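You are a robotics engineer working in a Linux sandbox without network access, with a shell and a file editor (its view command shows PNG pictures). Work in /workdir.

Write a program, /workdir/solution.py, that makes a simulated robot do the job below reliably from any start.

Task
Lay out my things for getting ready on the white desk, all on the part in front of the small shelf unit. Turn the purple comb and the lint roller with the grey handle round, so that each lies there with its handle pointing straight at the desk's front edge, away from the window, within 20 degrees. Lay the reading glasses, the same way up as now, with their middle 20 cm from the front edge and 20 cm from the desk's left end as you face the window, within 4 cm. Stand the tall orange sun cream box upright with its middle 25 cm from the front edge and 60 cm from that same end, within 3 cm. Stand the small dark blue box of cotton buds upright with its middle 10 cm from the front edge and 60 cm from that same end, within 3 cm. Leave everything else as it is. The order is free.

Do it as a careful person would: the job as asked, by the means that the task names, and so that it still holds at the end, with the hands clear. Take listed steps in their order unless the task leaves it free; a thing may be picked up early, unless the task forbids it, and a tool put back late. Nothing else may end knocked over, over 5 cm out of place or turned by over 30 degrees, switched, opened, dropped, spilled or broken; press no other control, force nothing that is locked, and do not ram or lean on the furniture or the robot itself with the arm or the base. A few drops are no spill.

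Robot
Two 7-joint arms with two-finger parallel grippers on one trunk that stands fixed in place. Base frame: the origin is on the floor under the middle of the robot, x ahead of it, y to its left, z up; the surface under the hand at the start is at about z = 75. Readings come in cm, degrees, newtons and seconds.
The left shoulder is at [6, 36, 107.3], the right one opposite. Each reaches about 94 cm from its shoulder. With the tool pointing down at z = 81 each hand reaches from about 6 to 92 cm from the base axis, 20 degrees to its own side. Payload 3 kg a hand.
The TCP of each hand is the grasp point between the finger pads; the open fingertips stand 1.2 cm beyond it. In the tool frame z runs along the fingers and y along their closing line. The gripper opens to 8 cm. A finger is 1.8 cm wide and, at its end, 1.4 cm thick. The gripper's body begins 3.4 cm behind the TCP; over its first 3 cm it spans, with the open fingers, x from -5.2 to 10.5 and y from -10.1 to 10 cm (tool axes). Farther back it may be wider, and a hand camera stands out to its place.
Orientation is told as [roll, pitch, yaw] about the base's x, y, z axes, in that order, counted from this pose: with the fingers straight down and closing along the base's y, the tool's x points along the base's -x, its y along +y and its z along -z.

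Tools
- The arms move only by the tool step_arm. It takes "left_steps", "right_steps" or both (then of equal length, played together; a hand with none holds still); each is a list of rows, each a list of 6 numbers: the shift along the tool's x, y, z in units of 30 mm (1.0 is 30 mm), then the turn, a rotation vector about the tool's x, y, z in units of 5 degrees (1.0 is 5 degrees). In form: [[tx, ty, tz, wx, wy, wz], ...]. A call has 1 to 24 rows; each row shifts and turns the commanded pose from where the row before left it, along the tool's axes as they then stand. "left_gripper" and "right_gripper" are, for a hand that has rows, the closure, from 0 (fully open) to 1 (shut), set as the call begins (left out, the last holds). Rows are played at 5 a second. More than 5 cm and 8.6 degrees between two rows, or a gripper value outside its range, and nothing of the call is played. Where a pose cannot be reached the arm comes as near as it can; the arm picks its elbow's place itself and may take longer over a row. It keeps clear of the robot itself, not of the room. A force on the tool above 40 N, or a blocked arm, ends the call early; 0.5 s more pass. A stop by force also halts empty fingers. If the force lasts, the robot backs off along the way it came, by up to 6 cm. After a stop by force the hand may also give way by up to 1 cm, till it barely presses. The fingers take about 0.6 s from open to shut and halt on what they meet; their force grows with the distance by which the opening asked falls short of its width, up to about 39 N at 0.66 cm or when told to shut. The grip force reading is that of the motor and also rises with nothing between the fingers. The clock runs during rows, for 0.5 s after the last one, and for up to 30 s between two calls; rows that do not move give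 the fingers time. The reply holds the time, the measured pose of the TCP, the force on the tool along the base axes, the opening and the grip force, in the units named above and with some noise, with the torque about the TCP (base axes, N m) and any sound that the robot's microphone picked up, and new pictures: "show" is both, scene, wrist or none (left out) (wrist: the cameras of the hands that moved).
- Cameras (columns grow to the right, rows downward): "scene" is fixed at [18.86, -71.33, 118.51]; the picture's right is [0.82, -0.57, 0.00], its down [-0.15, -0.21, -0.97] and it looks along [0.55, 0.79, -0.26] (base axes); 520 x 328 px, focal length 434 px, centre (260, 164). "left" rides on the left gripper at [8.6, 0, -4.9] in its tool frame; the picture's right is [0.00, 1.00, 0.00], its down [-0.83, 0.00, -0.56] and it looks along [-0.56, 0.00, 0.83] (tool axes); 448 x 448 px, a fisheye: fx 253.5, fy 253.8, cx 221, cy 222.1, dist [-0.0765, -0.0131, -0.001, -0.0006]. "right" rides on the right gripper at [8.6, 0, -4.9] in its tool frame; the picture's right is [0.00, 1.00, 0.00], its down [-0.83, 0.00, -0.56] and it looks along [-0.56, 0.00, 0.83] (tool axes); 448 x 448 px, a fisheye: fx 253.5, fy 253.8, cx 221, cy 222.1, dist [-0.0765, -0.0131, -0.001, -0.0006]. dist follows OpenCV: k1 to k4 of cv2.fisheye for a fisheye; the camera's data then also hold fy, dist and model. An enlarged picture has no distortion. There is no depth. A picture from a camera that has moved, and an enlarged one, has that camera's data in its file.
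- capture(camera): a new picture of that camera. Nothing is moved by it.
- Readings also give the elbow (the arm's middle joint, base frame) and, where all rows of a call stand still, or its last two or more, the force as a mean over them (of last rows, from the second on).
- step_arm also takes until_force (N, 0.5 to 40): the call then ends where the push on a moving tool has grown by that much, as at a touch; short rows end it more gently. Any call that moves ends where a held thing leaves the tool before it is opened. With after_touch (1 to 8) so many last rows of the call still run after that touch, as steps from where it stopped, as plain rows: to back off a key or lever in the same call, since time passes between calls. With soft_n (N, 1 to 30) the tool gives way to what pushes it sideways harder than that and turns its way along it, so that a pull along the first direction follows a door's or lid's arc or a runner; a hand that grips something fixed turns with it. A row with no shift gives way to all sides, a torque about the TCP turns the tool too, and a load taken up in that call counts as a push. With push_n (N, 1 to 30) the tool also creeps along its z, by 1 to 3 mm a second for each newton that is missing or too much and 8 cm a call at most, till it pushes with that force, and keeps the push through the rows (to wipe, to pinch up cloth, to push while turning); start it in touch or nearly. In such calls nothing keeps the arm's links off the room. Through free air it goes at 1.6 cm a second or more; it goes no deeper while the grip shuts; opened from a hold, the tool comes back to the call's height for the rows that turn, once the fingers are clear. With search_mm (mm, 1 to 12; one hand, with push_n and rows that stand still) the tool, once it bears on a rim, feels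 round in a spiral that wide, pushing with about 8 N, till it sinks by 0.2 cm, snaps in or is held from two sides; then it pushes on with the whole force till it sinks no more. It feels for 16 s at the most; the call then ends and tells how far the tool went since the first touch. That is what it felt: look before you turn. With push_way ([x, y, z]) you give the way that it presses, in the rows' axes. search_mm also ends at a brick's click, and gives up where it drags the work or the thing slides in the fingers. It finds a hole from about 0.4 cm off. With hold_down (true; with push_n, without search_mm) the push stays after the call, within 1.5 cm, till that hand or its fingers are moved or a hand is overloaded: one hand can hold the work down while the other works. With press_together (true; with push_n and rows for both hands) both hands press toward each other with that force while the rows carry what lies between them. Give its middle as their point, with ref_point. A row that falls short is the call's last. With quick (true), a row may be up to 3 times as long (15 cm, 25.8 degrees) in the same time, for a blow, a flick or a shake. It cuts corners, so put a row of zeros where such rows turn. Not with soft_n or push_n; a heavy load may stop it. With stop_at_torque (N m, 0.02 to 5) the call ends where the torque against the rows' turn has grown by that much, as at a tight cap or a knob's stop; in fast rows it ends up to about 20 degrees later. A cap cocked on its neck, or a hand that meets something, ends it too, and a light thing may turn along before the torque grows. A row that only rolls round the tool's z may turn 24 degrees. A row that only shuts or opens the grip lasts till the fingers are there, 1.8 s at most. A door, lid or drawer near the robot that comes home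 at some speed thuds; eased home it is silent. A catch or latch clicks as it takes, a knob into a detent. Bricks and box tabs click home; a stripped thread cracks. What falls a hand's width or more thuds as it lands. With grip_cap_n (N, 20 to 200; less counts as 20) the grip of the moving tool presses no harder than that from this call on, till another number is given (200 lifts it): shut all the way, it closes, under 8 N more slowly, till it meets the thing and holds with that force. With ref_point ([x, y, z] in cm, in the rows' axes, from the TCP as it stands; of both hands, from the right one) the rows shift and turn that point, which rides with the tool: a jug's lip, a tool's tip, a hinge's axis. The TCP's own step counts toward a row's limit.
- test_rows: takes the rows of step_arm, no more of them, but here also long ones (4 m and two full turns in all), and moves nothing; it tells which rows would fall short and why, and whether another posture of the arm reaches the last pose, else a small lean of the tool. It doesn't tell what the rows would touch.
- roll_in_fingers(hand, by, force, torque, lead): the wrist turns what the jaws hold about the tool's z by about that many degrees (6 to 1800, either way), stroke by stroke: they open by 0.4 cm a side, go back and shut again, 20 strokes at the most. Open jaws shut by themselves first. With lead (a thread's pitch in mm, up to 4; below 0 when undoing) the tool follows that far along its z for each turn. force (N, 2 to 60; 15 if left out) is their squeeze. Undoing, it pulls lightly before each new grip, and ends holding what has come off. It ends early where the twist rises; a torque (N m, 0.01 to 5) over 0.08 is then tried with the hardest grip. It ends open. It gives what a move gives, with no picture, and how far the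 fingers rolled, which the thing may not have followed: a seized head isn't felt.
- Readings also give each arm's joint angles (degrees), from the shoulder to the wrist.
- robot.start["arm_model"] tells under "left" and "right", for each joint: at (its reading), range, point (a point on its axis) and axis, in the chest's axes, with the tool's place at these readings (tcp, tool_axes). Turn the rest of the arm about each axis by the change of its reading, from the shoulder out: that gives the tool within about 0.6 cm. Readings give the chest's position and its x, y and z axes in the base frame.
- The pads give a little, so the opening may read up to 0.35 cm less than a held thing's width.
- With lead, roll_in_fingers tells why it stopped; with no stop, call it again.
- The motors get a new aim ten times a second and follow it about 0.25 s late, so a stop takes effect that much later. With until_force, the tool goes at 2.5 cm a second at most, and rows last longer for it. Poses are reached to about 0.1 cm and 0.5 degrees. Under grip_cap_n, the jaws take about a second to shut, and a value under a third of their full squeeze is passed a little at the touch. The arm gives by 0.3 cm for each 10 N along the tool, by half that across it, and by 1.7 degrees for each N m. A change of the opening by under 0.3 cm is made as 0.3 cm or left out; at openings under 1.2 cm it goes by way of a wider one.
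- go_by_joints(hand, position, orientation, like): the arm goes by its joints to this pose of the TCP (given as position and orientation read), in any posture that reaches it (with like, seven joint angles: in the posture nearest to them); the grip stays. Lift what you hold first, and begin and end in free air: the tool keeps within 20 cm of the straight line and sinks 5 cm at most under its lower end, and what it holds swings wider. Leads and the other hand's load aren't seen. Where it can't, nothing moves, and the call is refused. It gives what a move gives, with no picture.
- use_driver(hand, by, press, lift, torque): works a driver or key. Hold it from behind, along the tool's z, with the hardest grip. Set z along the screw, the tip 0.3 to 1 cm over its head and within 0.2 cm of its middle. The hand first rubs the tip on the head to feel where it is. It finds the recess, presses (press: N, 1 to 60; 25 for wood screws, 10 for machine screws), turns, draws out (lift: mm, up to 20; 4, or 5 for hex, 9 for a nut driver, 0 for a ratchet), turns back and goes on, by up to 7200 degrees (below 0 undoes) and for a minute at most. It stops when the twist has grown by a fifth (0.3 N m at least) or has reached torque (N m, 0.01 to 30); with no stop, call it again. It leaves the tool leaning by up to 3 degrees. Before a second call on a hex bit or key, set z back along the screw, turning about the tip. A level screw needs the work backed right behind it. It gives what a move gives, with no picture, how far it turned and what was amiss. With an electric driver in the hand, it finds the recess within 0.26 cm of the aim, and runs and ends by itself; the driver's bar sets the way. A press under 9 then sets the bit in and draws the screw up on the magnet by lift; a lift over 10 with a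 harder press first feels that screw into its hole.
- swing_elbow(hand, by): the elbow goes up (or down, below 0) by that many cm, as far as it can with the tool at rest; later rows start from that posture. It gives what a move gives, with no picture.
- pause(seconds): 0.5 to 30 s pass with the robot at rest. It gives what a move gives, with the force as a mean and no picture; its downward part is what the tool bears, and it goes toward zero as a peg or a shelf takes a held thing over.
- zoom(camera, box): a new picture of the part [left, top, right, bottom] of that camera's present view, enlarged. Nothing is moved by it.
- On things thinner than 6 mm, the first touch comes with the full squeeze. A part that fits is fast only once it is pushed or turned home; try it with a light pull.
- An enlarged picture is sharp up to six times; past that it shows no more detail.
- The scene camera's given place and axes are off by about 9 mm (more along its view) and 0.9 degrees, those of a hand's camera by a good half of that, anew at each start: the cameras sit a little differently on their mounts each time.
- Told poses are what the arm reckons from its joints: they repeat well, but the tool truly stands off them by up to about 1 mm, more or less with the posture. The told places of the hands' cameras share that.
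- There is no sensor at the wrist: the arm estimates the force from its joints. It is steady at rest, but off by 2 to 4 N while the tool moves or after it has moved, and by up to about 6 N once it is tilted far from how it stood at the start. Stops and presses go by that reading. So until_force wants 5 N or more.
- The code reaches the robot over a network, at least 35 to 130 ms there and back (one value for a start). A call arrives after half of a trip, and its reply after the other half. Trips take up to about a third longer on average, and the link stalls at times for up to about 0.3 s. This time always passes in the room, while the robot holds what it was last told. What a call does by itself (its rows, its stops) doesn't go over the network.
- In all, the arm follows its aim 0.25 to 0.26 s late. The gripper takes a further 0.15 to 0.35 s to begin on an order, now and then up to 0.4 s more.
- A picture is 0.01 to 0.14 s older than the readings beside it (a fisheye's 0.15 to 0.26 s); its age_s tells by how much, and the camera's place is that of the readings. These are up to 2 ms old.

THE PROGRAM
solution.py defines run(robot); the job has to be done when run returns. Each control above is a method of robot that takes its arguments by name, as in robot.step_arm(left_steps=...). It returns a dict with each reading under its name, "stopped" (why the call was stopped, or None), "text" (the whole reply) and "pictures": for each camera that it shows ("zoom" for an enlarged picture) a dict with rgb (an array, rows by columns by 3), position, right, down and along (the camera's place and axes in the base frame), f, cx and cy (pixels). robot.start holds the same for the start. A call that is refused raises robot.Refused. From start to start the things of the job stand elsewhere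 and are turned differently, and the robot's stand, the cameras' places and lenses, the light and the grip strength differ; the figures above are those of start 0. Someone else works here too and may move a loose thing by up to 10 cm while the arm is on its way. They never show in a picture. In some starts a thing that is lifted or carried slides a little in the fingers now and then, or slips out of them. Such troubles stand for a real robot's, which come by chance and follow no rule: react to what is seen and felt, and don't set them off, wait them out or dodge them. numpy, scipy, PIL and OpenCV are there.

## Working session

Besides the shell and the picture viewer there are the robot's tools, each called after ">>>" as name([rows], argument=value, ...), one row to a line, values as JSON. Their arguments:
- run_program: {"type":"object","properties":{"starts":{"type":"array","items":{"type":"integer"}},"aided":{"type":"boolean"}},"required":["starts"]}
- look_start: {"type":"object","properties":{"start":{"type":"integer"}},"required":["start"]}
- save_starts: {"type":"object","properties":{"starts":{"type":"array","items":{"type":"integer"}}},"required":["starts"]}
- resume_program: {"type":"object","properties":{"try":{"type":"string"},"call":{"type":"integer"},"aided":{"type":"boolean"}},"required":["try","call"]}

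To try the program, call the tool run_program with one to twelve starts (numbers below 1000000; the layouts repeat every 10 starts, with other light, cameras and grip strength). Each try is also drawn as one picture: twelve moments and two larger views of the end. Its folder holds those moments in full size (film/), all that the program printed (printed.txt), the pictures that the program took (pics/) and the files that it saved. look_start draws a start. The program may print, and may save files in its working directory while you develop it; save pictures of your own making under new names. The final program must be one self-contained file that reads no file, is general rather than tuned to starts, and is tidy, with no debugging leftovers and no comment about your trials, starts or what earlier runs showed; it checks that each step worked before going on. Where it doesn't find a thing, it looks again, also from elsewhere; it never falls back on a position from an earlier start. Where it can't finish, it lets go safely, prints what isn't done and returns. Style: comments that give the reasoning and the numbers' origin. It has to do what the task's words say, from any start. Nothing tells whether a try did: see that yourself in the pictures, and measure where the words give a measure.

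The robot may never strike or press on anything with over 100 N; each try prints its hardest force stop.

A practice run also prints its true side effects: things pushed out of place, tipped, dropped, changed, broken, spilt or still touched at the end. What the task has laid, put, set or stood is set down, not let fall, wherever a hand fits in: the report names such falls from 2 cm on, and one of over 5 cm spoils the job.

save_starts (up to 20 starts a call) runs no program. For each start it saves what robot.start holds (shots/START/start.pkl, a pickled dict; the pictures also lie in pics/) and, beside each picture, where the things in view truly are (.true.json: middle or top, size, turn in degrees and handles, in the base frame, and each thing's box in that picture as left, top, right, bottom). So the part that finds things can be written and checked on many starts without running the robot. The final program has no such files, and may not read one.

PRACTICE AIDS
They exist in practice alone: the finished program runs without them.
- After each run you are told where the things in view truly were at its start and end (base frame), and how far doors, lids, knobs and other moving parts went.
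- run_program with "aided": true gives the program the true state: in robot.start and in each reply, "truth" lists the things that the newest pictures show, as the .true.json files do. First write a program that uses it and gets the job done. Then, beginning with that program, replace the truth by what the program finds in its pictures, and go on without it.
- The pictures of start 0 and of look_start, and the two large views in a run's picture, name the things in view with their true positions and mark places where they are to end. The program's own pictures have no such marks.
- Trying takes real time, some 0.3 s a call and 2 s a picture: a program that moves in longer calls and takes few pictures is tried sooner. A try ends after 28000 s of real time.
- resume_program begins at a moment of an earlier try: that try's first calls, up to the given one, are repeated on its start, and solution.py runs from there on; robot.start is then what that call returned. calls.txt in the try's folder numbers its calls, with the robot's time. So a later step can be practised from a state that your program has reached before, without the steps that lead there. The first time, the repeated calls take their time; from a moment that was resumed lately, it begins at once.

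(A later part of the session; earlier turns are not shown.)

>>> run_program(starts=[41,44,45,46,47,48,49,50,51,52], aided=true)

```text
start 41: the program ran to its end; ended at 218 s after 151 calls; force stops 0; side effects: none; picture: runs/016_start41/film.png
truly, at the start (base frame, cm): purple comb middle [45.8, 54.5, 75.2], turned -96.0 degrees; window desk top top [52.0, 52.0, 75.0], turned -45.0 degrees; lint roller middle [55.1, 46.7, 77.6], turned -135.0 degrees; reading glasses middle [56.5, 71.1, 103.9], turned -15.0 degrees; orange sun cream box middle [69.9, 66.2, 97.5], turned -45.0 degrees; blue cotton bud box middle [68.4, 63.3, 94.3], turned -45.0 degrees; white compact middle [59.9, 70.8, 102.1], turned -38.0 degrees; lotion cap middle [71.0, 72.2, 108.0], turned -45.0 degrees; upper pink drawer middle [60.1, 72.9, 96.8], slid to 0.0 (shut 0.0, open 9.0); blue cologne cap middle [74.7, 69.0, 104.7], turned -45.0 degrees; pink mini chest middle [61.2, 74.0, 95.9], turned -45.0 degrees; nail polish cap middle [73.5, 59.0, 96.6], turned -45.0 degrees; brown hair clip jaw middle [64.3, 64.4, 91.7], turned to -0.0 degrees (shut 0.0, open 55.0); spotted pouch middle [62.8, 79.4, 103.8]; black hair clip jaw middle [67.8, 61.0, 91.7], turned to -0.0 degrees (shut 0.0, open 55.0); teal powder cap middle [77.4, 65.6, 103.3], turned -45.0 degrees
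truly, at the end (base frame, cm): purple comb middle [46.2, 56.9, 75.2], turned -135.0 degrees; window desk top top [52.0, 52.0, 75.0], turned -45.0 degrees; lint roller middle [58.5, 44.7, 77.6], turned 45.0 degrees; reading glasses middle [40.9, 67.4, 76.4], turned 45.0 degrees; orange sun cream box middle [72.9, 42.9, 82.1], turned -45.0 degrees; blue cotton bud box middle [62.5, 32.1, 78.9], turned -49.0 degrees; white compact middle [59.9, 70.8, 102.1], turned -38.0 degrees; upper pink drawer middle [60.1, 72.9, 96.8], slid to 0.0 (shut 0.0, open 9.0)
truly, parts that move: upper pink drawer slides from 0 (shut) to 90 (open) mm: 0 at the start, 0 to 0 on the way, 0 at the end; brown hair clip jaw turns from 0 (shut) to 55 (open) degrees: -0 at the start, -0 to -0 on the way, -0 at the end; black hair clip jaw turns from 0 (shut) to 55 (open) degrees: -0 at the start, -0 to -0 on the way, -0 at the end; black hair clip jaw turns from 0 (shut) to 55 (open) degrees: -0 at the start, -0 to -0 on the way, -0 at the end; black hair clip jaw turns from 0 (shut) to 55 (open) degrees: -0 at the start, -0 to -0 on the way, -0 at the end; brown binder clip jaw turns from 0 (shut) to 35 (open) degrees: -0 at the start, -0 to -0 on the way, -0 at the end; lower pink drawer slides from 0 (shut) to 90 (open) mm: 0 at the start, 0 to 0 on the way, 0 at the end; top left organiser drawer slides from 0 (shut) to 85 (open) mm: 0 at the start, 0 to 0 on the way, 0 at the end
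OK 0 deg (16,49), 0 deg (16,31), 0.4 cm, 0.5 cm, 0.2 cm {} done [1, 1, 1, 1, 1]

start 44: the program ran to its end; ended at 274 s after 186 calls; force stops 0; side effects: none; picture: runs/016_start44/film.png
truly, at the start (base frame, cm): purple comb middle [65.0, 13.0, 75.2], turned 0.0 degrees; window desk top top [68.5, 5.0, 75.0], turned -90.0 degrees; lint roller middle [60.6, 2.4, 77.6], turned -145.0 degrees; reading glasses middle [85.2, 15.3, 103.9], turned -60.0 degrees; orange sun cream box middle [91.3, 2.3, 97.5], turned -90.0 degrees; blue cotton bud box middle [88.2, 1.4, 94.3], turned -90.0 degrees; white compact middle [87.5, 12.7, 102.1], turned -83.0 degrees; green game counter middle [86.2, 32.2, 95.0], turned -128.0 degrees; purple game counter middle [86.7, 30.3, 94.3], turned -77.0 degrees; pink game counter middle [88.2, 28.9, 94.9], turned -82.0 degrees; clear plastic cup middle [88.3, 30.8, 95.0], turned -90.0 degrees; upper pink drawer middle [89.1, 14.0, 96.8], slid to 0.0 (shut 0.0, open 9.0); pink game counter middle [89.8, 29.7, 95.2], turned -88.0 degrees; blue ballpoint pen middle [89.8, 36.6, 97.4], turned -90.0 degrees; orange pencil middle [90.2, 39.7, 99.5], turned -90.0 degrees; pink mini chest middle [90.6, 14.0, 95.9], turned -90.0 degrees
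truly, at the end (base frame, cm): purple comb middle [67.5, 12.5, 75.2], turned -180.0 degrees; window desk top top [68.5, 5.0, 75.0], turned -90.0 degrees; lint roller middle [67.7, -2.3, 77.6], turned 0.0 degrees; reading glasses middle [71.5, 23.7, 76.4], turned -43.0 degrees; orange sun cream box middle [76.3, -16.4, 82.1], turned -88.0 degrees; blue cotton bud box middle [60.8, -16.5, 78.9], turned -91.0 degrees
truly, parts that move: upper pink drawer slides from 0 (shut) to 90 (open) mm: 0 at the start, 0 to 0 on the way, 0 at the end; brown hair clip jaw turns from 0 (shut) to 55 (open) degrees: -0 at the start, -0 to -0 on the way, -0 at the end; black hair clip jaw turns from 0 (shut) to 55 (open) degrees: -0 at the start, -0 to -0 on the way, -0 at the end; black hair clip jaw turns from 0 (shut) to 55 (open) degrees: -0 at the start, -0 to -0 on the way, -0 at the end; lower pink drawer slides from 0 (shut) to 90 (open) mm: 0 at the start, 0 to 0 on the way, 0 at the end; brown binder clip jaw turns from 0 (shut) to 35 (open) degrees: -0 at the start, -0 to -0 on the way, -0 at the end; black hair clip jaw turns from 0 (shut) to 55 (open) degrees: -0 at the start, -0 to -0 on the way, -0 at the end; top left organiser drawer slides from 0 (shut) to 85 (open) mm: 0 at the start, 0 to 0 on the way, 0 at the end
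OK 0 deg (16,46), 0 deg (16,32), 0.4 cm, 1.1 cm, 0.6 cm {'purple comb': 'the left arm was stopped: stopped (left '} done [1, 1, 1, 1, 1]

start 45: the program ran to its end; ended at 226 s after 159 calls; force stops 0; side effects: none; picture: runs/016_start45/film.png
truly, at the start (base frame, cm): purple comb middle [66.0, 2.1, 75.2], turned 25.0 degrees; window desk top top [68.5, -5.0, 75.0], turned -90.0 degrees; lint roller middle [69.7, -15.7, 77.6], turned 122.0 degrees; reading glasses middle [85.2, 5.3, 103.9], turned -60.0 degrees; orange sun cream box middle [91.2, -7.7, 97.5], turned -90.0 degrees; blue cotton bud box middle [88.1, -8.6, 94.3], turned -90.0 degrees; green game counter middle [86.2, 22.2, 95.0], turned -128.0 degrees; purple game counter middle [86.7, 20.3, 94.3], turned -77.0 degrees; white compact middle [87.4, 2.7, 102.1], turned -83.0 degrees; pink game counter middle [88.2, 18.9, 94.9], turned -82.0 degrees; clear plastic cup middle [88.3, 20.8, 95.0], turned -90.0 degrees; orange pencil middle [90.2, 29.7, 99.5], turned -90.0 degrees; blue ballpoint pen middle [89.8, 26.6, 97.4], turned -90.0 degrees; pink game counter middle [88.0, 19.2, 93.2], turned -82.0 degrees; black ballpoint pen middle [89.7, 28.0, 96.8], turned -90.0 degrees; yellow game counter middle [87.3, 19.8, 91.9], turned -89.0 degrees
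truly, at the end (base frame, cm): purple comb middle [67.8, 2.7, 75.2], turned -179.0 degrees; window desk top top [68.5, -5.0, 75.0], turned -90.0 degrees; lint roller middle [68.2, -12.2, 77.6], turned 0.0 degrees; reading glasses middle [71.9, 13.7, 76.4], turned -43.0 degrees; orange sun cream box middle [76.5, -26.0, 82.1], turned -89.0 degrees; blue cotton bud box middle [61.8, -26.5, 78.9], turned -94.0 degrees
truly, parts that move: brown hair clip jaw turns from 0 (shut) to 55 (open) degrees: -0 at the start, -0 to -0 on the way, -0 at the end; upper pink drawer slides from 0 (shut) to 90 (open) mm: 0 at the start, 0 to 0 on the way, 0 at the end; black hair clip jaw turns from 0 (shut) to 55 (open) degrees: -0 at the start, -0 to -0 on the way, -0 at the end; black hair clip jaw turns from 0 (shut) to 55 (open) degrees: -0 at the start, -0 to -0 on the way, -0 at the end; black hair clip jaw turns from 0 (shut) to 55 (open) degrees: -0 at the start, -0 to -0 on the way, -0 at the end; top centre organiser drawer slides from 0 (shut) to 85 (open) mm: 0 at the start, 0 to 0 on the way, 0 at the end; top right organiser drawer slides from 0 (shut) to 85 (open) mm: 0 at the start, 0 to 0 on the way, 0 at the end; brown binder clip jaw turns from 0 (shut) to 35 (open) degrees: -0 at the start, -0 to -0 on the way, -0 at the end
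OK 0 deg (16,46), 1 deg (16,31), 0.3 cm, 0.5 cm, 0.3 cm {} done [1, 1, 1, 1, 1]

start 46: the program ran to its end; ended at 324 s after 210 calls; force stops 0; side effects: none; picture: runs/016_start46/film.png
truly, at the start (base frame, cm): purple comb middle [62.0, 4.8, 75.2], turned 32.0 degrees; window desk top top [68.5, -5.0, 75.0], turned -90.0 degrees; lint roller middle [62.8, -9.8, 77.6], turned -147.0 degrees; reading glasses middle [85.2, 5.3, 103.9], turned -60.0 degrees; orange sun cream box middle [91.2, -7.7, 97.5], turned -90.0 degrees; blue cotton bud box middle [88.1, -8.6, 94.3], turned -90.0 degrees; green game counter middle [86.2, 22.2, 95.0], turned -128.0 degrees
truly, at the end (base frame, cm): purple comb middle [68.0, 2.4, 75.2], turned -179.0 degrees; window desk top top [68.5, -5.0, 75.0], turned -90.0 degrees; lint roller middle [67.7, -12.6, 77.6], turned 0.0 degrees; reading glasses middle [71.8, 13.4, 76.4], turned -43.0 degrees; orange sun cream box middle [76.6, -26.5, 82.1], turned -90.0 degrees; blue cotton bud box middle [61.7, -26.7, 78.9], turned -94.0 degrees
truly, parts that move: upper pink drawer slides from 0 (shut) to 90 (open) mm: 0 at the start, 0 to 0 on the way, 0 at the end; brown hair clip jaw turns from 0 (shut) to 55 (open) degrees: -0 at the start, -0 to -0 on the way, -0 at the end; black hair clip jaw turns from 0 (shut) to 55 (open) degrees: -0 at the start, -0 to -0 on the way, -0 at the end; black hair clip jaw turns from 0 (shut) to 55 (open) degrees: -0 at the start, -0 to -0 on the way, -0 at the end; lower pink drawer slides from 0 (shut) to 90 (open) mm: 0 at the start, 0 to 0 on the way, 0 at the end; top left organiser drawer slides from 0 (shut) to 85 (open) mm: 0 at the start, 0 to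 0 on the way, 0 at the end; top centre organiser drawer slides from 0 (shut) to 85 (open) mm: 0 at the start, 0 to 0 on the way, 0 at the end; middle left organiser drawer slides from 0 (shut) to 85 (open) mm: 0 at the start, 0 to 0 on the way, 0 at the end
OK 0 deg (16,47), 1 deg (16,32), 0.6 cm, 0.7 cm, 0.5 cm {'lint roller': 'the right arm was stopped: stopped (righ', 'blue box of cotton buds': 'the left hand fell short by 2.9 cm (stop'} done [1, 1, 1, 1, 1]

start 47: the program ran to its end; ended at 222 s after 154 calls; force stops 0; side effects: none; picture: runs/016_start47/film.png
truly, at the start (base frame, cm): purple comb middle [60.0, 8.0, 75.2], turned 0.0 degrees; window desk top top [63.5, 0.0, 75.0], turned -90.0 degrees; lint roller middle [63.3, -3.7, 77.6], turned -48.0 degrees; reading glasses middle [80.2, 10.3, 103.9], turned -60.0 degrees; orange sun cream box middle [86.2, -2.7, 97.5], turned -90.0 degrees; blue cotton bud box middle [83.1, -3.6, 94.3], turned -90.0 degrees; green game counter middle [81.2, 27.2, 95.0], turned -128.0 degrees; orange pencil middle [85.2, 34.7, 99.5], turned -90.0 degrees; blue ballpoint pen middle [84.8, 31.6, 97.4], turned -90.0 degrees; purple game counter middle [81.7, 25.3, 94.3], turned -77.0 degrees; black ballpoint pen middle [84.7, 33.0, 96.8], turned -90.0 degrees; black ballpoint pen middle [86.4, 30.3, 97.9], turned -90.0 degrees; clear plastic cup middle [83.3, 25.8, 95.0], turned -90.0 degrees; pink game counter middle [83.2, 24.0, 94.9], turned -82.0 degrees; yellow game counter middle [83.5, 27.7, 94.6], turned -82.0 degrees; pink game counter middle [84.8, 24.7, 95.2], turned -88.0 degrees
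truly, at the end (base frame, cm): purple comb middle [62.7, 7.6, 75.2], turned 180.0 degrees; window desk top top [63.5, 0.0, 75.0], turned -90.0 degrees; lint roller middle [62.5, -7.2, 77.6], turned 0.0 degrees; reading glasses middle [66.5, 18.9, 76.4], turned -23.0 degrees; orange sun cream box middle [71.5, -21.3, 82.1], turned -90.0 degrees; blue cotton bud box middle [56.5, -21.3, 78.9], turned -94.0 degrees
truly, parts that move: brown hair clip jaw turns from 0 (shut) to 55 (open) degrees: -0 at the start, -0 to -0 on the way, -0 at the end; black hair clip jaw turns from 0 (shut) to 55 (open) degrees: -0 at the start, -0 to -0 on the way, -0 at the end; black hair clip jaw turns from 0 (shut) to 55 (open) degrees: -0 at the start, -0 to -0 on the way, -0 at the end; upper pink drawer slides from 0 (shut) to 90 (open) mm: 0 at the start, 0 to 0 on the way, 0 at the end; lower pink drawer slides from 0 (shut) to 90 (open) mm: 0 at the start, 0 to 0 on the way, 0 at the end; top left organiser drawer slides from 0 (shut) to 85 (open) mm: 0 at the start, 0 to 0 on the way, 0 at the end; middle left organiser drawer slides from 0 (shut) to 85 (open) mm: 0 at the start, 0 to 0 on the way, 0 at the end; bottom left organiser drawer slides from 0 (shut) to 85 (open) mm: 0 at the start, 0 to 0 on the way, 0 at the end
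OK 0 deg (16,46), 0 deg (16,31), 0.3 cm, 0.4 cm, 0.4 cm {} done [1, 1, 1, 1, 1]

start 48: the program ran to its end; ended at 254 s after 168 calls; force stops 0; side effects: none; picture: runs/016_start48/film.png
truly, at the start (base frame, cm): purple comb middle [55.5, 10.1, 75.2], turned 154.0 degrees; window desk top top [63.5, 0.0, 75.0], turned -90.0 degrees; lint roller middle [62.0, -6.0, 77.6], turned -180.0 degrees; reading glasses middle [80.2, 10.3, 103.9], turned -60.0 degrees; orange sun cream box middle [86.3, -2.7, 97.5], turned -90.0 degrees; blue cotton bud box middle [83.2, -3.6, 94.3], turned -90.0 degrees; white compact middle [82.4, 7.7, 102.1], turned -83.0 degrees; green game counter middle [81.2, 27.2, 95.0], turned -128.0 degrees; purple game counter middle [81.7, 25.3, 94.3], turned -77.0 degrees
truly, at the end (base frame, cm): purple comb middle [62.6, 7.6, 75.2], turned -179.0 degrees; window desk top top [63.5, 0.0, 75.0], turned -90.0 degrees; lint roller middle [63.1, -7.3, 77.6], turned 0.0 degrees; reading glasses middle [66.6, 18.8, 76.4], turned -23.0 degrees; orange sun cream box middle [71.7, -21.4, 82.1], turned -90.0 degrees; blue cotton bud box middle [56.6, -21.5, 78.9], turned -95.0 degrees
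truly, parts that move: brown hair clip jaw turns from 0 (shut) to 55 (open) degrees: -0 at the start, -0 to -0 on the way, -0 at the end; upper pink drawer slides from 0 (shut) to 90 (open) mm: 0 at the start, 0 to 0 on the way, 0 at the end; black hair clip jaw turns from 0 (shut) to 55 (open) degrees: -0 at the start, -0 to -0 on the way, -0 at the end; black hair clip jaw turns from 0 (shut) to 55 (open) degrees: -0 at the start, -0 to -0 on the way, -0 at the end; brown binder clip jaw turns from 0 (shut) to 35 (open) degrees: -0 at the start, -0 to -0 on the way, -0 at the end; lower pink drawer slides from 0 (shut) to 90 (open) mm: 0 at the start, 0 to 0 on the way, 0 at the end; top left organiser drawer slides from 0 (shut) to 85 (open) mm: 0 at the start, 0 to 0 on the way, 0 at the end; middle left organiser drawer slides from 0 (shut) to 85 (open) mm: 0 at the start, 0 to 0 on the way, 0 at the end
OK 0 deg (16,46), 1 deg (16,31), 0.3 cm, 0.5 cm, 0.4 cm {'lint roller': 'the fingers have missed it'} done [1, 1, 1, 1, 1]

start 49: the program ran to its end; ended at 231 s after 157 calls; force stops 0; side effects: none; picture: runs/016_start49/film.png
truly, at the start (base frame, cm): purple comb middle [62.2, 2.0, 75.2], turned 58.0 degrees; window desk top top [63.5, -5.0, 75.0], turned -90.0 degrees; lint roller middle [63.7, -12.4, 77.6], turned -176.0 degrees; reading glasses middle [80.2, 5.3, 103.9], turned -60.0 degrees; orange sun cream box middle [86.3, -7.7, 97.5], turned -90.0 degrees; blue cotton bud box middle [83.2, -8.6, 94.3], turned -90.0 degrees; white compact middle [82.4, 2.7, 102.1], turned -83.0 degrees; nail polish cap middle [83.7, -15.3, 96.6], turned -90.0 degrees; white deodorant cap middle [90.9, -18.6, 101.4], turned -90.0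 degrees
truly, at the end (base frame, cm): purple comb middle [62.8, 2.5, 75.2], turned -180.0 degrees; window desk top top [63.5, -5.0, 75.0], turned -90.0 degrees; lint roller middle [63.1, -12.7, 77.6], turned 1.0 degrees; reading glasses middle [66.6, 13.8, 76.4], turned -23.0 degrees; orange sun cream box middle [71.6, -26.4, 82.1], turned -91.0 degrees; blue cotton bud box middle [56.1, -26.5, 78.9], turned -91.0 degrees
truly, parts that move: brown hair clip jaw turns from 0 (shut) to 55 (open) degrees: -0 at the start, -0 to -0 on the way, -0 at the end; upper pink drawer slides from 0 (shut) to 90 (open) mm: 0 at the start, 0 to 0 on the way, 0 at the end; black hair clip jaw turns from 0 (shut) to 55 (open) degrees: -0 at the start, -0 to -0 on the way, -0 at the end; black hair clip jaw turns from 0 (shut) to 55 (open) degrees: -0 at the start, -0 to -0 on the way, -0 at the end; black hair clip jaw turns from 0 (shut) to 55 (open) degrees: -0 at the start, -0 to -0 on the way, -0 at the end; top centre organiser drawer slides from 0 (shut) to 85 (open) mm: 0 at the start, 0 to 0 on the way, 0 at the end; brown binder clip jaw turns from 0 (shut) to 35 (open) degrees: -0 at the start, -0 to -0 on the way, -0 at the end; bottom centre organiser drawer slides from 0 (shut) to 85 (open) mm: 0 at the start, 0 to 0 on the way, 0 at the end
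OK 1 deg (16,47), 0 deg (16,32), 0.3 cm, 0.9 cm, 0.4 cm {} done [1, 1, 1, 1, 1]

start 50: the program ran to its end; ended at 332 s after 232 calls; force stops 0; side effects: bud box tipped; picture: runs/016_start50/film.png
truly, at the start (base frame, cm): purple comb middle [63.9, 12.5, 75.2], turned -36.0 degrees; window desk top top [68.5, 5.0, 75.0], turned -90.0 degrees; lint roller middle [62.8, -6.5, 77.6], turned 115.0 degrees; reading glasses middle [85.2, 15.3, 103.9], turned -60.0 degrees; orange sun cream box middle [91.3, 2.3, 97.5], turned -90.0 degrees; blue cotton bud box middle [88.2, 1.4, 94.3], turned -90.0 degrees; white compact middle [87.5, 12.7, 102.1], turned -83.0 degrees; green game counter middle [86.2, 32.2, 95.0], turned -128.0 degrees; purple game counter middle [86.7, 30.3, 94.3], turned -77.0 degrees; nail polish cap middle [88.7, -5.3, 96.6], turned -90.0 degrees; orange pencil middle [90.2, 39.7, 99.5], turned -90.0 degrees; pink game counter middle [88.2, 28.9, 94.9], turned -82.0 degrees; blue ballpoint pen middle [89.8, 36.6, 97.4], turned -90.0 degrees; clear plastic cup middle [88.3, 30.8, 95.0], turned -90.0 degrees
truly, at the end (base frame, cm): purple comb middle [68.1, 13.1, 75.2], turned -180.0 degrees; window desk top top [68.5, 5.0, 75.0], turned -90.0 degrees; lint roller middle [68.3, -1.9, 77.6], turned 1.0 degrees; reading glasses middle [72.0, 24.3, 76.4], turned 1.0 degrees; orange sun cream box middle [76.2, -15.9, 82.1], turned -90.0 degrees; blue cotton bud box middle [65.3, 4.3, 76.3], turned 173.0 degrees
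truly, parts that move: brown hair clip jaw turns from 0 (shut) to 55 (open) degrees: -0 at the start, -0 to -0 on the way, -0 at the end; upper pink drawer slides from 0 (shut) to 90 (open) mm: 0 at the start, 0 to 0 on the way, 0 at the end; black hair clip jaw turns from 0 (shut) to 55 (open) degrees: -0 at the start, -0 to -0 on the way, -0 at the end; black hair clip jaw turns from 0 (shut) to 55 (open) degrees: -0 at the start, -0 to -0 on the way, -0 at the end; brown binder clip jaw turns from 0 (shut) to 35 (open) degrees: -0 at the start, -0 to -0 on the way, -0 at the end; black binder clip jaw turns from 0 (shut) to 35 (open) degrees: -0 at the start, -0 to -0 on the way, -0 at the end; lower pink drawer slides from 0 (shut) to 90 (open) mm: 0 at the start, 0 to 0 on the way, 0 at the end; top left organiser drawer slides from 0 (shut) to 85 (open) mm: 0 at the start, 0 to 0 on the way, 0 at the end
FAILED 1 deg (16,46), 0 deg (16,31), 0.4 cm, 20.6 cm tilt 90, 0.6 cm {'purple comb': 'the left hand fell short by 0.0 cm (stop', 'reading glasses': 'the left hand fell short by 0.1 cm (stop', 'blue box of cotton buds': 'there is no way to take it and put it do'} done [1, 1, 1, 0, 1]

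start 51: the program ran to its end; ended at 248 s after 172 calls; force stops 0; side effects: none; picture: runs/016_start51/film.png
truly, at the start (base frame, cm): purple comb middle [45.8, 54.5, 75.2], turned -96.0 degrees; window desk top top [52.0, 52.0, 75.0], turned -45.0 degrees; lint roller middle [55.1, 46.7, 77.6], turned -135.0 degrees; reading glasses middle [56.5, 71.1, 103.9], turned -15.0 degrees; orange sun cream box middle [69.9, 66.2, 97.5], turned -45.0 degrees; blue cotton bud box middle [68.4, 63.3, 94.3], turned -45.0 degrees; white compact middle [59.9, 70.8, 102.1], turned -38.0 degrees
truly, at the end (base frame, cm): purple comb middle [45.7, 57.4, 75.2], turned -134.0 degrees; window desk top top [52.0, 52.0, 75.0], turned -45.0 degrees; lint roller middle [58.8, 45.9, 77.6], turned 45.0 degrees; reading glasses middle [40.6, 68.1, 76.4], turned 45.0 degrees; orange sun cream box middle [72.5, 43.4, 82.1], turned -44.0 degrees; blue cotton bud box middle [62.0, 32.6, 78.9], turned -49.0 degrees; white compact middle [59.9, 70.8, 102.1], turned -38.0 degrees; upper pink drawer middle [60.1, 72.9, 96.8], slid to 0.0 (shut 0.0, open 9.0)
truly, parts that move: brown hair clip jaw turns from 0 (shut) to 55 (open) degrees: -0 at the start, -0 to -0 on the way, -0 at the end; upper pink drawer slides from 0 (shut) to 90 (open) mm: 0 at the start, 0 to 0 on the way, 0 at the end; black hair clip jaw turns from 0 (shut) to 55 (open) degrees: -0 at the start, -0 to -0 on the way, -0 at the end; black hair clip jaw turns from 0 (shut) to 55 (open) degrees: -0 at the start, -0 to -0 on the way, -0 at the end; brown binder clip jaw turns from 0 (shut) to 35 (open) degrees: -0 at the start, -0 to -0 on the way, -0 at the end; lower pink drawer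 slides from 0 (shut) to 90 (open) mm: 0 at the start, 0 to 0 on the way, 0 at the end; top left organiser drawer slides from 0 (shut) to 85 (open) mm: 0 at the start, 0 to 0 on the way, 0 at the end; middle left organiser drawer slides from 0 (shut) to 85 (open) mm: 0 at the start, 0 to 0 on the way, 0 at the end
OK 0 deg (17,48), 1 deg (16,31), 0.4 cm, 0.2 cm, 0.4 cm {'lint roller': 'the left arm was stopped: stopped (left '} done [1, 1, 1, 1, 1]

start 52: the program ran to its end; ended at 235 s after 159 calls; force stops 0; side effects: none; picture: runs/016_start52/film.png
truly, at the start (base frame, cm): purple comb middle [70.4, 6.5, 75.2], turned -22.0 degrees; window desk top top [68.5, 0.0, 75.0], turned -90.0 degrees; lint roller middle [67.7, -3.4, 77.6], turned -163.0 degrees; reading glasses middle [85.2, 10.3, 103.9], turned -60.0 degrees; orange sun cream box middle [91.2, -2.7, 97.5], turned -90.0 degrees; blue cotton bud box middle [88.1, -3.6, 94.3], turned -90.0 degrees; white compact middle [87.5, 7.7, 102.1], turned -83.0 degrees
truly, at the end (base frame, cm): purple comb middle [68.2, 7.7, 75.2], turned 180.0 degrees; window desk top top [68.5, 0.0, 75.0], turned -90.0 degrees; lint roller middle [68.1, -9.7, 77.6], turned 0.0 degrees; reading glasses middle [72.3, 18.6, 76.4], turned -44.0 degrees; orange sun cream box middle [76.9, -21.2, 82.1], turned -90.0 degrees; blue cotton bud box middle [62.0, -21.3, 78.9], turned -95.0 degrees
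truly, parts that move: brown hair clip jaw turns from 0 (shut) to 55 (open) degrees: -0 at the start, -0 to -0 on the way, -0 at the end; upper pink drawer slides from 0 (shut) to 90 (open) mm: 0 at the start, 0 to 0 on the way, 0 at the end; black hair clip jaw turns from 0 (shut) to 55 (open) degrees: -0 at the start, -0 to -0 on the way, -0 at the end; black hair clip jaw turns from 0 (shut) to 55 (open) degrees: -0 at the start, -0 to -0 on the way, -0 at the end; lower pink drawer slides from 0 (shut) to 90 (open) mm: 0 at the start, 0 to 0 on the way, 0 at the end; black hair clip jaw turns from 0 (shut) to 55 (open) degrees: -0 at the start, -0 to -0 on the way, -0 at the end; top left organiser drawer slides from 0 (shut) to 85 (open) mm: 0 at the start, 0 to 0 on the way, 0 at the end; middle left organiser drawer slides from 0 (shut) to 85 (open) mm: 0 at the start, 0 to 0 on the way, 0 at the end
OK 0 deg (16,49), 0 deg (16,31), 0.6 cm, 0.4 cm, 0.2 cm {} done [1, 1, 1, 1, 1]
```

```bash
cd /workdir && ls && wc -l src/*.py dev/*.py && cat build.sh && cat src/00*.py src/10_geometry.py src/20_arm.py
```

```text
__pycache__
build.sh
dev
pics
runs
shots
solution.py
src
start0
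view
   126 src/10_geometry.py
   227 src/20_arm.py
   183 src/30_room.py
   107 src/40_view.py
   160 src/50_vision.py
   125 src/55_shapes.py
   437 src/60_things.py
   177 src/70_plan.py
   132 src/75_eyes.py
   213 src/80_job.py
    75 dev/base.py
    34 dev/bench.py
    38 dev/core.py
    31 dev/drop.py
   106 dev/hooks.py
    16 dev/lg.py
    13 dev/mosaic.py
    17 dev/sel.py
    24 dev/show.py
    24 dev/t1.py
    38 dev/t10.py
    14 dev/t11.py
     6 dev/t12.py
    44 dev/t13.py
    21 dev/t14.py
    17 dev/t15.py
    17 dev/t16.py
    15 dev/t17.py
     9 dev/t18.py
    40 dev/t2.py
    22 dev/t3.py
    22 dev/t4.py
    19 dev/t5.py
    43 dev/t6.py
    16 dev/t7.py
    13 dev/t8.py
     8 dev/t9.py
  2629 total
#!/bin/bash
# build.sh final | dev [verbosity] [extra file]
cd /workdir
cat src/[0-9]*.py > solution.py
if [ "$1" != final ]; then
  echo "VERBOSE = ${2:-1}" >> solution.py
  cat dev/hooks.py >> solution.py
  [ -n "$3" ] && cat "$3" >> solution.py
fi
python3 -m py_compile solution.py && wc -l solution.py
import copy
import itertools
import warnings
from dataclasses import dataclass

import cv2
import numpy as np
from scipy import ndimage
from scipy.spatial.transform import Rotation

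# ----------------------------------------------------------------------------
# Geometry.  Lengths are cm, angles degrees (joints: radians); a pose is a 4 x 4
# matrix in the base frame.
# ----------------------------------------------------------------------------

X, Y, Z = np.eye(3)
TOOL_DOWN = np.diag([-1.0, 1.0, -1.0])  # the tool's axes at orientation [0, 0, 0]


class Setback(Exception):
    """A step did not work out; the caller looks again and tries anew."""


class NoWay(Setback):
    """A step cannot be made as things stand; nothing has been touched."""


def unit(vector):
    vector = np.asarray(vector, float)
    return vector / (np.linalg.norm(vector, axis=-1, keepdims=True) + 1e-12)


def wrap(angle):
    return (angle + 180.0) % 360.0 - 180.0


def turn(axis, angle):
    return Rotation.from_rotvec(np.asarray(axis, float) * angle, degrees=True).as_matrix()


def pose(position=(0, 0, 0), axes=np.eye(3)):
    matrix = np.eye(4)
    matrix[:3, :3], matrix[:3, 3] = axes, position
    return matrix


def inverse(matrix):
    return pose(-matrix[:3, :3].T @ matrix[:3, 3], matrix[:3, :3].T)


def place(matrix, points):
    """Points of a frame, told in the frame that it stands in."""
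    return np.asarray(points, float) @ matrix[:3, :3].T + matrix[:3, 3]


def shifted(matrix, shift):
    return pose(matrix[:3, 3] + shift, matrix[:3, :3])


def heading(vector):
    return np.degrees(np.arctan2(vector[1], vector[0]))


def apart(first, second):
    """The distance and the angle between two poses."""
    angle = Rotation.from_matrix(first[:3, :3].T @ second[:3, :3]).magnitude()
    return np.linalg.norm(first[:3, 3] - second[:3, 3]), np.degrees(angle)


def farness(first, second, length, angle):
    """How far two poses are apart, in multiples of a length or of an angle, whichever is more."""
    return np.max(np.divide(apart(first, second), (length, angle)))


def part_way(first, second, part):
    """The pose at this part of the straight way from the first to the second."""
    axis = Rotation.from_matrix(first[:3, :3].T @ second[:3, :3]).as_rotvec(degrees=True)
    return pose(first[:3, 3] + part * (second[:3, 3] - first[:3, 3]), first[:3, :3] @ turn(axis, part))


def between(first, second, length, angle):
    """Poses on the straight way to `second`, at most `length` and `angle` apart."""
    count = max(1, int(np.ceil(farness(first, second, length, angle) - 1e-6)))
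    return [part_way(first, second, part) for part in np.arange(1, count + 1) / count]


def tool_axes(azimuth, tilt, camera_on_top):
    """Fingers raised by `tilt` from straight down toward `azimuth`, closing level."""
    return turn(Z, azimuth) @ turn(Y, -tilt) @ TOOL_DOWN @ turn(Z, 180 * camera_on_top)


def grid(xs, ys, zs):
    return np.array(list(itertools.product(xs, ys, zs)), float)


def corners(size):
    return grid((-0.5, 0.5), (-0.5, 0.5), (-0.5, 0.5)) * size


def clearance(balls, blocks):
    """The smallest gap between balls (..., n, 4: middle and radius) and blocks (pose, size)."""
    gap = np.full(balls.shape[:-2], 99.0)
    for where, size in blocks:
        outside = np.abs((balls[..., :3] - where[:3, 3]) @ where[:3, :3]) - np.asarray(size) / 2
        distance = np.linalg.norm(np.maximum(outside, 0), axis=-1) + np.minimum(outside.max(-1), 0)
        gap = np.minimum(gap, (distance - balls[..., 3]).min(-1))
    return gap


def ball_gaps(first, second):
    """The smallest gap between two sets of balls, for stacks (n, balls, 4) of them."""
    distance = np.linalg.norm(first[:, :, None, :3] - second[:, None, :, :3], axis=-1)
    return (distance - first[:, :, None, 3] - second[:, None, :, 3]).min((1, 2))


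def balls_at(points, radius):
    points = np.atleast_2d(np.asarray(points, float))
    return np.column_stack([points, np.full(len(points), radius)])


def place_balls(matrix, balls):
    """Balls of a frame (or of a stack of frames), told in the base frame."""
    middles = balls[:, :3] @ np.swapaxes(matrix[..., :3, :3], -1, -2) + matrix[..., None, :3, 3]
    return np.concatenate([middles, np.broadcast_to(balls[:, 3:], middles.shape[:-1] + (1,))], -1)


# ----------------------------------------------------------------------------
# The arms: kinematics, a rough shape for keeping clear of things, and moves.
# ----------------------------------------------------------------------------

FULL_OPENING = 8.0
FINGERTIP = 1.2      # the fingertips stand this far beyond the TCP
FINGER_WIDTH = 1.8
CAMERA_MOUNT = pose((8.6, 0, -4.9), np.column_stack([Y, unit((-0.827, 0, -0.562)), unit((-0.562, 0, 0.827))]))
ELBOW_RANGE = np.radians((28, 160))  # from the arm at its longest to the hand close to the shoulder

# The hand in the tool frame.  The spans are the data sheet's; the thickness of
# the body (4.4 cm) and its add-ons were measured in pictures of the hand.
HAND = np.vstack([
    balls_at(grid((-2.2, 2.2), np.linspace(-10.1, 10.1, 11), (-3.4,)), 0.0),  # edges of the body's face
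    balls_at(grid((0,), np.linspace(-8, 8, 5), (-5.7,)), 2.3),
    balls_at(grid((0,), np.linspace(-7.5, 7.5, 5), (-9.0,)), 3.0),
    balls_at(grid((-5.2,), (-1.7, 1.7), (-5.0, -9.0)), 0.0),                  # box opposite the camera
    balls_at((9.2, 0, -5.9), 1.8), balls_at((5.0, 0, -8.0), 1.2),             # camera and its stalk
    balls_at(grid((0,), (0,), (-13, -18, -23)), 4.8),                         # last link
    balls_at(grid((-5.0,), (-5.0, 5.0), (-13.0,)), 2.5),                      # its button housing
])


def hand_balls(opening):
    """The hand with its fingers, which thicken from 1.4 cm at the tip toward the body."""
    side = opening / 2
    edges = (-FINGER_WIDTH / 2, FINGER_WIDTH / 2)
    tips = grid(edges, (-side - 1.4, -side, side, side + 1.4), (FINGERTIP,))
    roots = grid((0,), (-side - 1.4, side + 1.4), (-0.6, -2.4))
    return np.vstack([HAND, balls_at(tips, 0.0), balls_at(roots, 1.0)])


class Arm:
    """One arm.  `link` is the robot together with its latest readings."""

    def __init__(self, link, side):
        self.link, self.side = link, side
        start = link.robot.start
        model = start["arm_model"][side]
        chest = pose(start["chest position"], np.array(start["chest axes"]).T)
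        self.zero = np.radians(model["at"])
        self.low, self.high = np.radians(model["range"]).T
        self.low[3], self.high[3] = ELBOW_RANGE
        self.pivots = place(chest, model["point"])
        self.axes = unit(np.array(model["axis"]) @ chest[:3, :3].T)
        self.cross = np.array([np.cross(np.eye(3), axis) for axis in self.axes])
        tool = chest @ pose(model["tcp"], np.array(model["tool_axes"]).T)
        self.tool_at_zero = pose(tool[:3, 3], Rotation.from_matrix(tool[:3, :3]).as_matrix())
        self.shoulder = self.pivots[1]
        self.load = np.zeros((0, 4))   # balls round a held thing, in the tool frame
        self.held = None               # the tool in that thing's frame
        self.held_width = 0.0
        self.camera_shift = None       # from the camera's told place to its true one, once measured

    # Readings

    def reading(self, name):
        return self.link.readings[f"{self.side}_{name}"]

    @property
    def tool(self):
        axes = Rotation.from_euler("xyz", self.reading("orientation"), degrees=True).as_matrix()
        return pose(self.reading("position"), axes @ TOOL_DOWN)

    @property
    def joints(self):
        return np.radians(self.reading("joint angles"))

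    @property
    def opening(self):
        return self.reading("grip_width")

    def still_holds(self):
        return self.opening > 0.6 * self.held_width

    # Kinematics, on stacks of postures

    def forward(self, joints):
        """Tool poses, and each joint's pivot and axis."""
        change = np.atleast_2d(joints) - self.zero
        count = len(change)
        spin, shift = np.tile(np.eye(3), (count, 1, 1)), np.zeros((count, 3))
        pivots, axes = np.empty((count, 7, 3)), np.empty((count, 7, 3))
        for i, cross in enumerate(self.cross):
            pivots[:, i], axes[:, i] = spin @ self.pivots[i] + shift, spin @ self.axes[i]
            angle = change[:, i, None, None]
            spin = spin @ (np.eye(3) + np.sin(angle) * cross + (1 - np.cos(angle)) * (cross @ cross))
            shift = pivots[:, i] - spin @ self.pivots[i]
        moved = np.tile(np.eye(4), (count, 1, 1))
        moved[:, :3, :3], moved[:, :3, 3] = spin, shift
        return moved @ self.tool_at_zero, pivots, axes

    def solve(self, target, joints, rounds=8, relax=0):
        """Postures near `joints` that reach the target, and which of them do.

        In the first `relax` rounds the spare freedom moves joints off their limits.
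        """
        joints = np.array(np.atleast_2d(joints), float)
        for step in range(rounds + 1):
            tools, pivots, axes = self.forward(joints)
            twist = Rotation.from_matrix(target[:3, :3] @ np.swapaxes(tools[:, :3, :3], 1, 2)).as_rotvec()
            error = np.hstack([target[:3, 3] - tools[:, :3, 3], 30 * twist])  # a radian counts as 30 cm
            size = np.linalg.norm(error, axis=1)
            if step == rounds or (step >= relax and size.max() < 0.01):
                return joints, size < 0.05
            rates = np.concatenate([np.cross(axes, tools[:, None, :3, 3] - pivots), 30 * axes], 2)
            jacobian = np.swapaxes(rates, 1, 2)
            solver = rates @ np.linalg.inv(jacobian @ rates + (0.1 + size)[:, None, None] * np.eye(6))
            ease = np.zeros_like(joints)
            if step < relax:
                ease = 0.15 * (np.exp((self.low - joints) / 0.4) - np.exp((joints - self.high) / 0.4))
            change = ease + (solver @ (error[..., None] - jacobian @ ease[..., None]))[..., 0]
            change *= np.minimum(1, 0.35 / (np.abs(change).max(1, keepdims=True) + 1e-9))
            joints = np.clip(joints + change, self.low, self.high)

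    def within_reach(self, target):
        # 20.7 cm from the TCP back to the wrist; 81 cm for upper arm, forearm and the wrist's offset.
        return bool(np.linalg.norm(place(target, (0, 0, -20.7)) - self.shoulder) < 81)

    def postures(self, target, count=40):
        """Distinct postures that reach the target, with the upper arm leaning forward or upright."""
        if not self.within_reach(target):
            return np.zeros((0, 7))
        rng = np.random.default_rng(1)
        seeds = rng.uniform(np.radians([-50, -40, -90, 50, -140, 10, -190]),
                            np.radians([70, 70, 90, 140, 140, 130, 100]), (count, 7))
        joints, reached = self.solve(target, np.vstack([self.joints, seeds]), rounds=40, relax=22)
        kept = []
        for posture in joints[reached & (np.abs(joints[:, 0]) < np.radians(100))]:
            if all(np.abs(posture - other).max() > 0.25 for other in kept):
                kept.append(posture)
        return np.array(kept).reshape(-1, 7)

    def follow(self, joints, targets, relax=0):
        """Carry each posture along the targets: (postures, targets, 7), and which ones get through."""
        way, through = [], np.ones(len(joints), bool)
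        for target in targets:
            moved, reached = self.solve(target, joints, rounds=relax + 7, relax=relax)
            through &= reached & (np.abs(moved - joints).max(1) < 0.6)
            joints = moved
            way.append(joints)
        return np.stack(way, 1), through

    def spare(self, joints):
        """Degrees left to the nearest joint limit."""
        return np.degrees(np.minimum(joints - self.low, self.high - joints).min(-1))

    def shape(self, joints):
        """Balls round the upper arm, round the forearm and round the hand with its load."""
        tools, pivots, axes = self.forward(joints)
        shoulder, elbow, wrist = pivots[:, 1], pivots[:, 3], pivots[:, 4]

        def chain(points, radius):
            return np.concatenate([np.stack(points, 1), np.full((len(tools), len(points), 1), radius)], 2)

        upper = chain([shoulder + part * (elbow - shoulder) for part in (0.35, 0.7, 1.0)], 8.5)
        fore = chain([elbow + part * (wrist - elbow) for part in (0.3, 0.55, 0.8)]
                     + [wrist + 4 * axes[:, 5], wrist - 4 * axes[:, 5]], 6.5)
        return upper, fore, place_balls(tools, np.vstack([hand_balls(self.opening), self.load]))

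    # Moves

    def play(self, rows, **options):
        reply = None
        for first in range(0, len(rows), 24):
            reply = self.link.call("step_arm", **{f"{self.side}_steps": rows[first:first + 24]}, **options)
            if reply["stopped"]:
                break
        return reply["stopped"]

    def line(self, target, step=2.0, **options):
        """Go straight to a pose by `step` cm a row; gives the reason for a stop, or None."""
        way = [self.tool] + between(self.tool, target, step, 6.0)
        rows = []
        for before, after in zip(way, way[1:]):
            change = inverse(before) @ after
            twist = Rotation.from_matrix(change[:3, :3]).as_rotvec(degrees=True)
            rows.append([*(change[:3, 3] / 3).tolist(), *(twist / 5).tolist()])  # units of 3 cm and 5 degrees
        return self.play(rows, **options)

    def reach(self, target, step=2.0, **options):
        """Like line, for moves that have to arrive."""
        stopped = self.line(target, step, **options)
        distance, angle = apart(self.tool, target)
        if stopped or distance > 0.6 or angle > 2.5:
            raise Setback(f"the {self.side} hand fell short by {distance:.1f} cm ({stopped or 'no stop'})")

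    def fingers(self, opening, force=200):
        closure = float(np.clip(1 - opening / FULL_OPENING, 0, 1))
        self.play([[0.0] * 6], **{f"{self.side}_gripper": closure}, grip_cap_n=force)

    def let_go(self, opening):
        self.fingers(opening)
        self.load, self.held = np.zeros((0, 4)), None

    def hop(self, joints, splits=2):
        """Go to a posture by the joints; a hop that the robot refuses is made in halves."""
        target = self.forward(joints)[0][0]
        with warnings.catch_warnings():
            warnings.simplefilter("ignore")  # level fingers make the three angles ambiguous, not wrong
            angles = Rotation.from_matrix(target[:3, :3] @ TOOL_DOWN).as_euler("xyz", degrees=True)
        try:
            reply = self.link.call("go_by_joints", hand=self.side, position=target[:3, 3].tolist(),
                                   orientation=angles.tolist(), like=np.degrees(joints).tolist())
        except self.link.robot.Refused as refusal:
            if not splits:
                raise NoWay(f"the {self.side} arm refuses a move: {refusal}")
            self.hop((self.joints + joints) / 2, splits - 1)
            self.hop(joints, splits - 1)
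            return
        if reply["stopped"]:
            raise Setback(f"the {self.side} arm was stopped: {reply['stopped']}")


class Link:
    """The robot, with the readings of its latest reply."""

    def __init__(self, robot):
        self.robot, self.readings = robot, robot.start

    def call(self, name, **arguments):
        reply = getattr(self.robot, name)(**arguments)
        if "left_position" in reply:
            self.readings = reply
        return reply

cat: 'src/00*.py': No such file or directory
```

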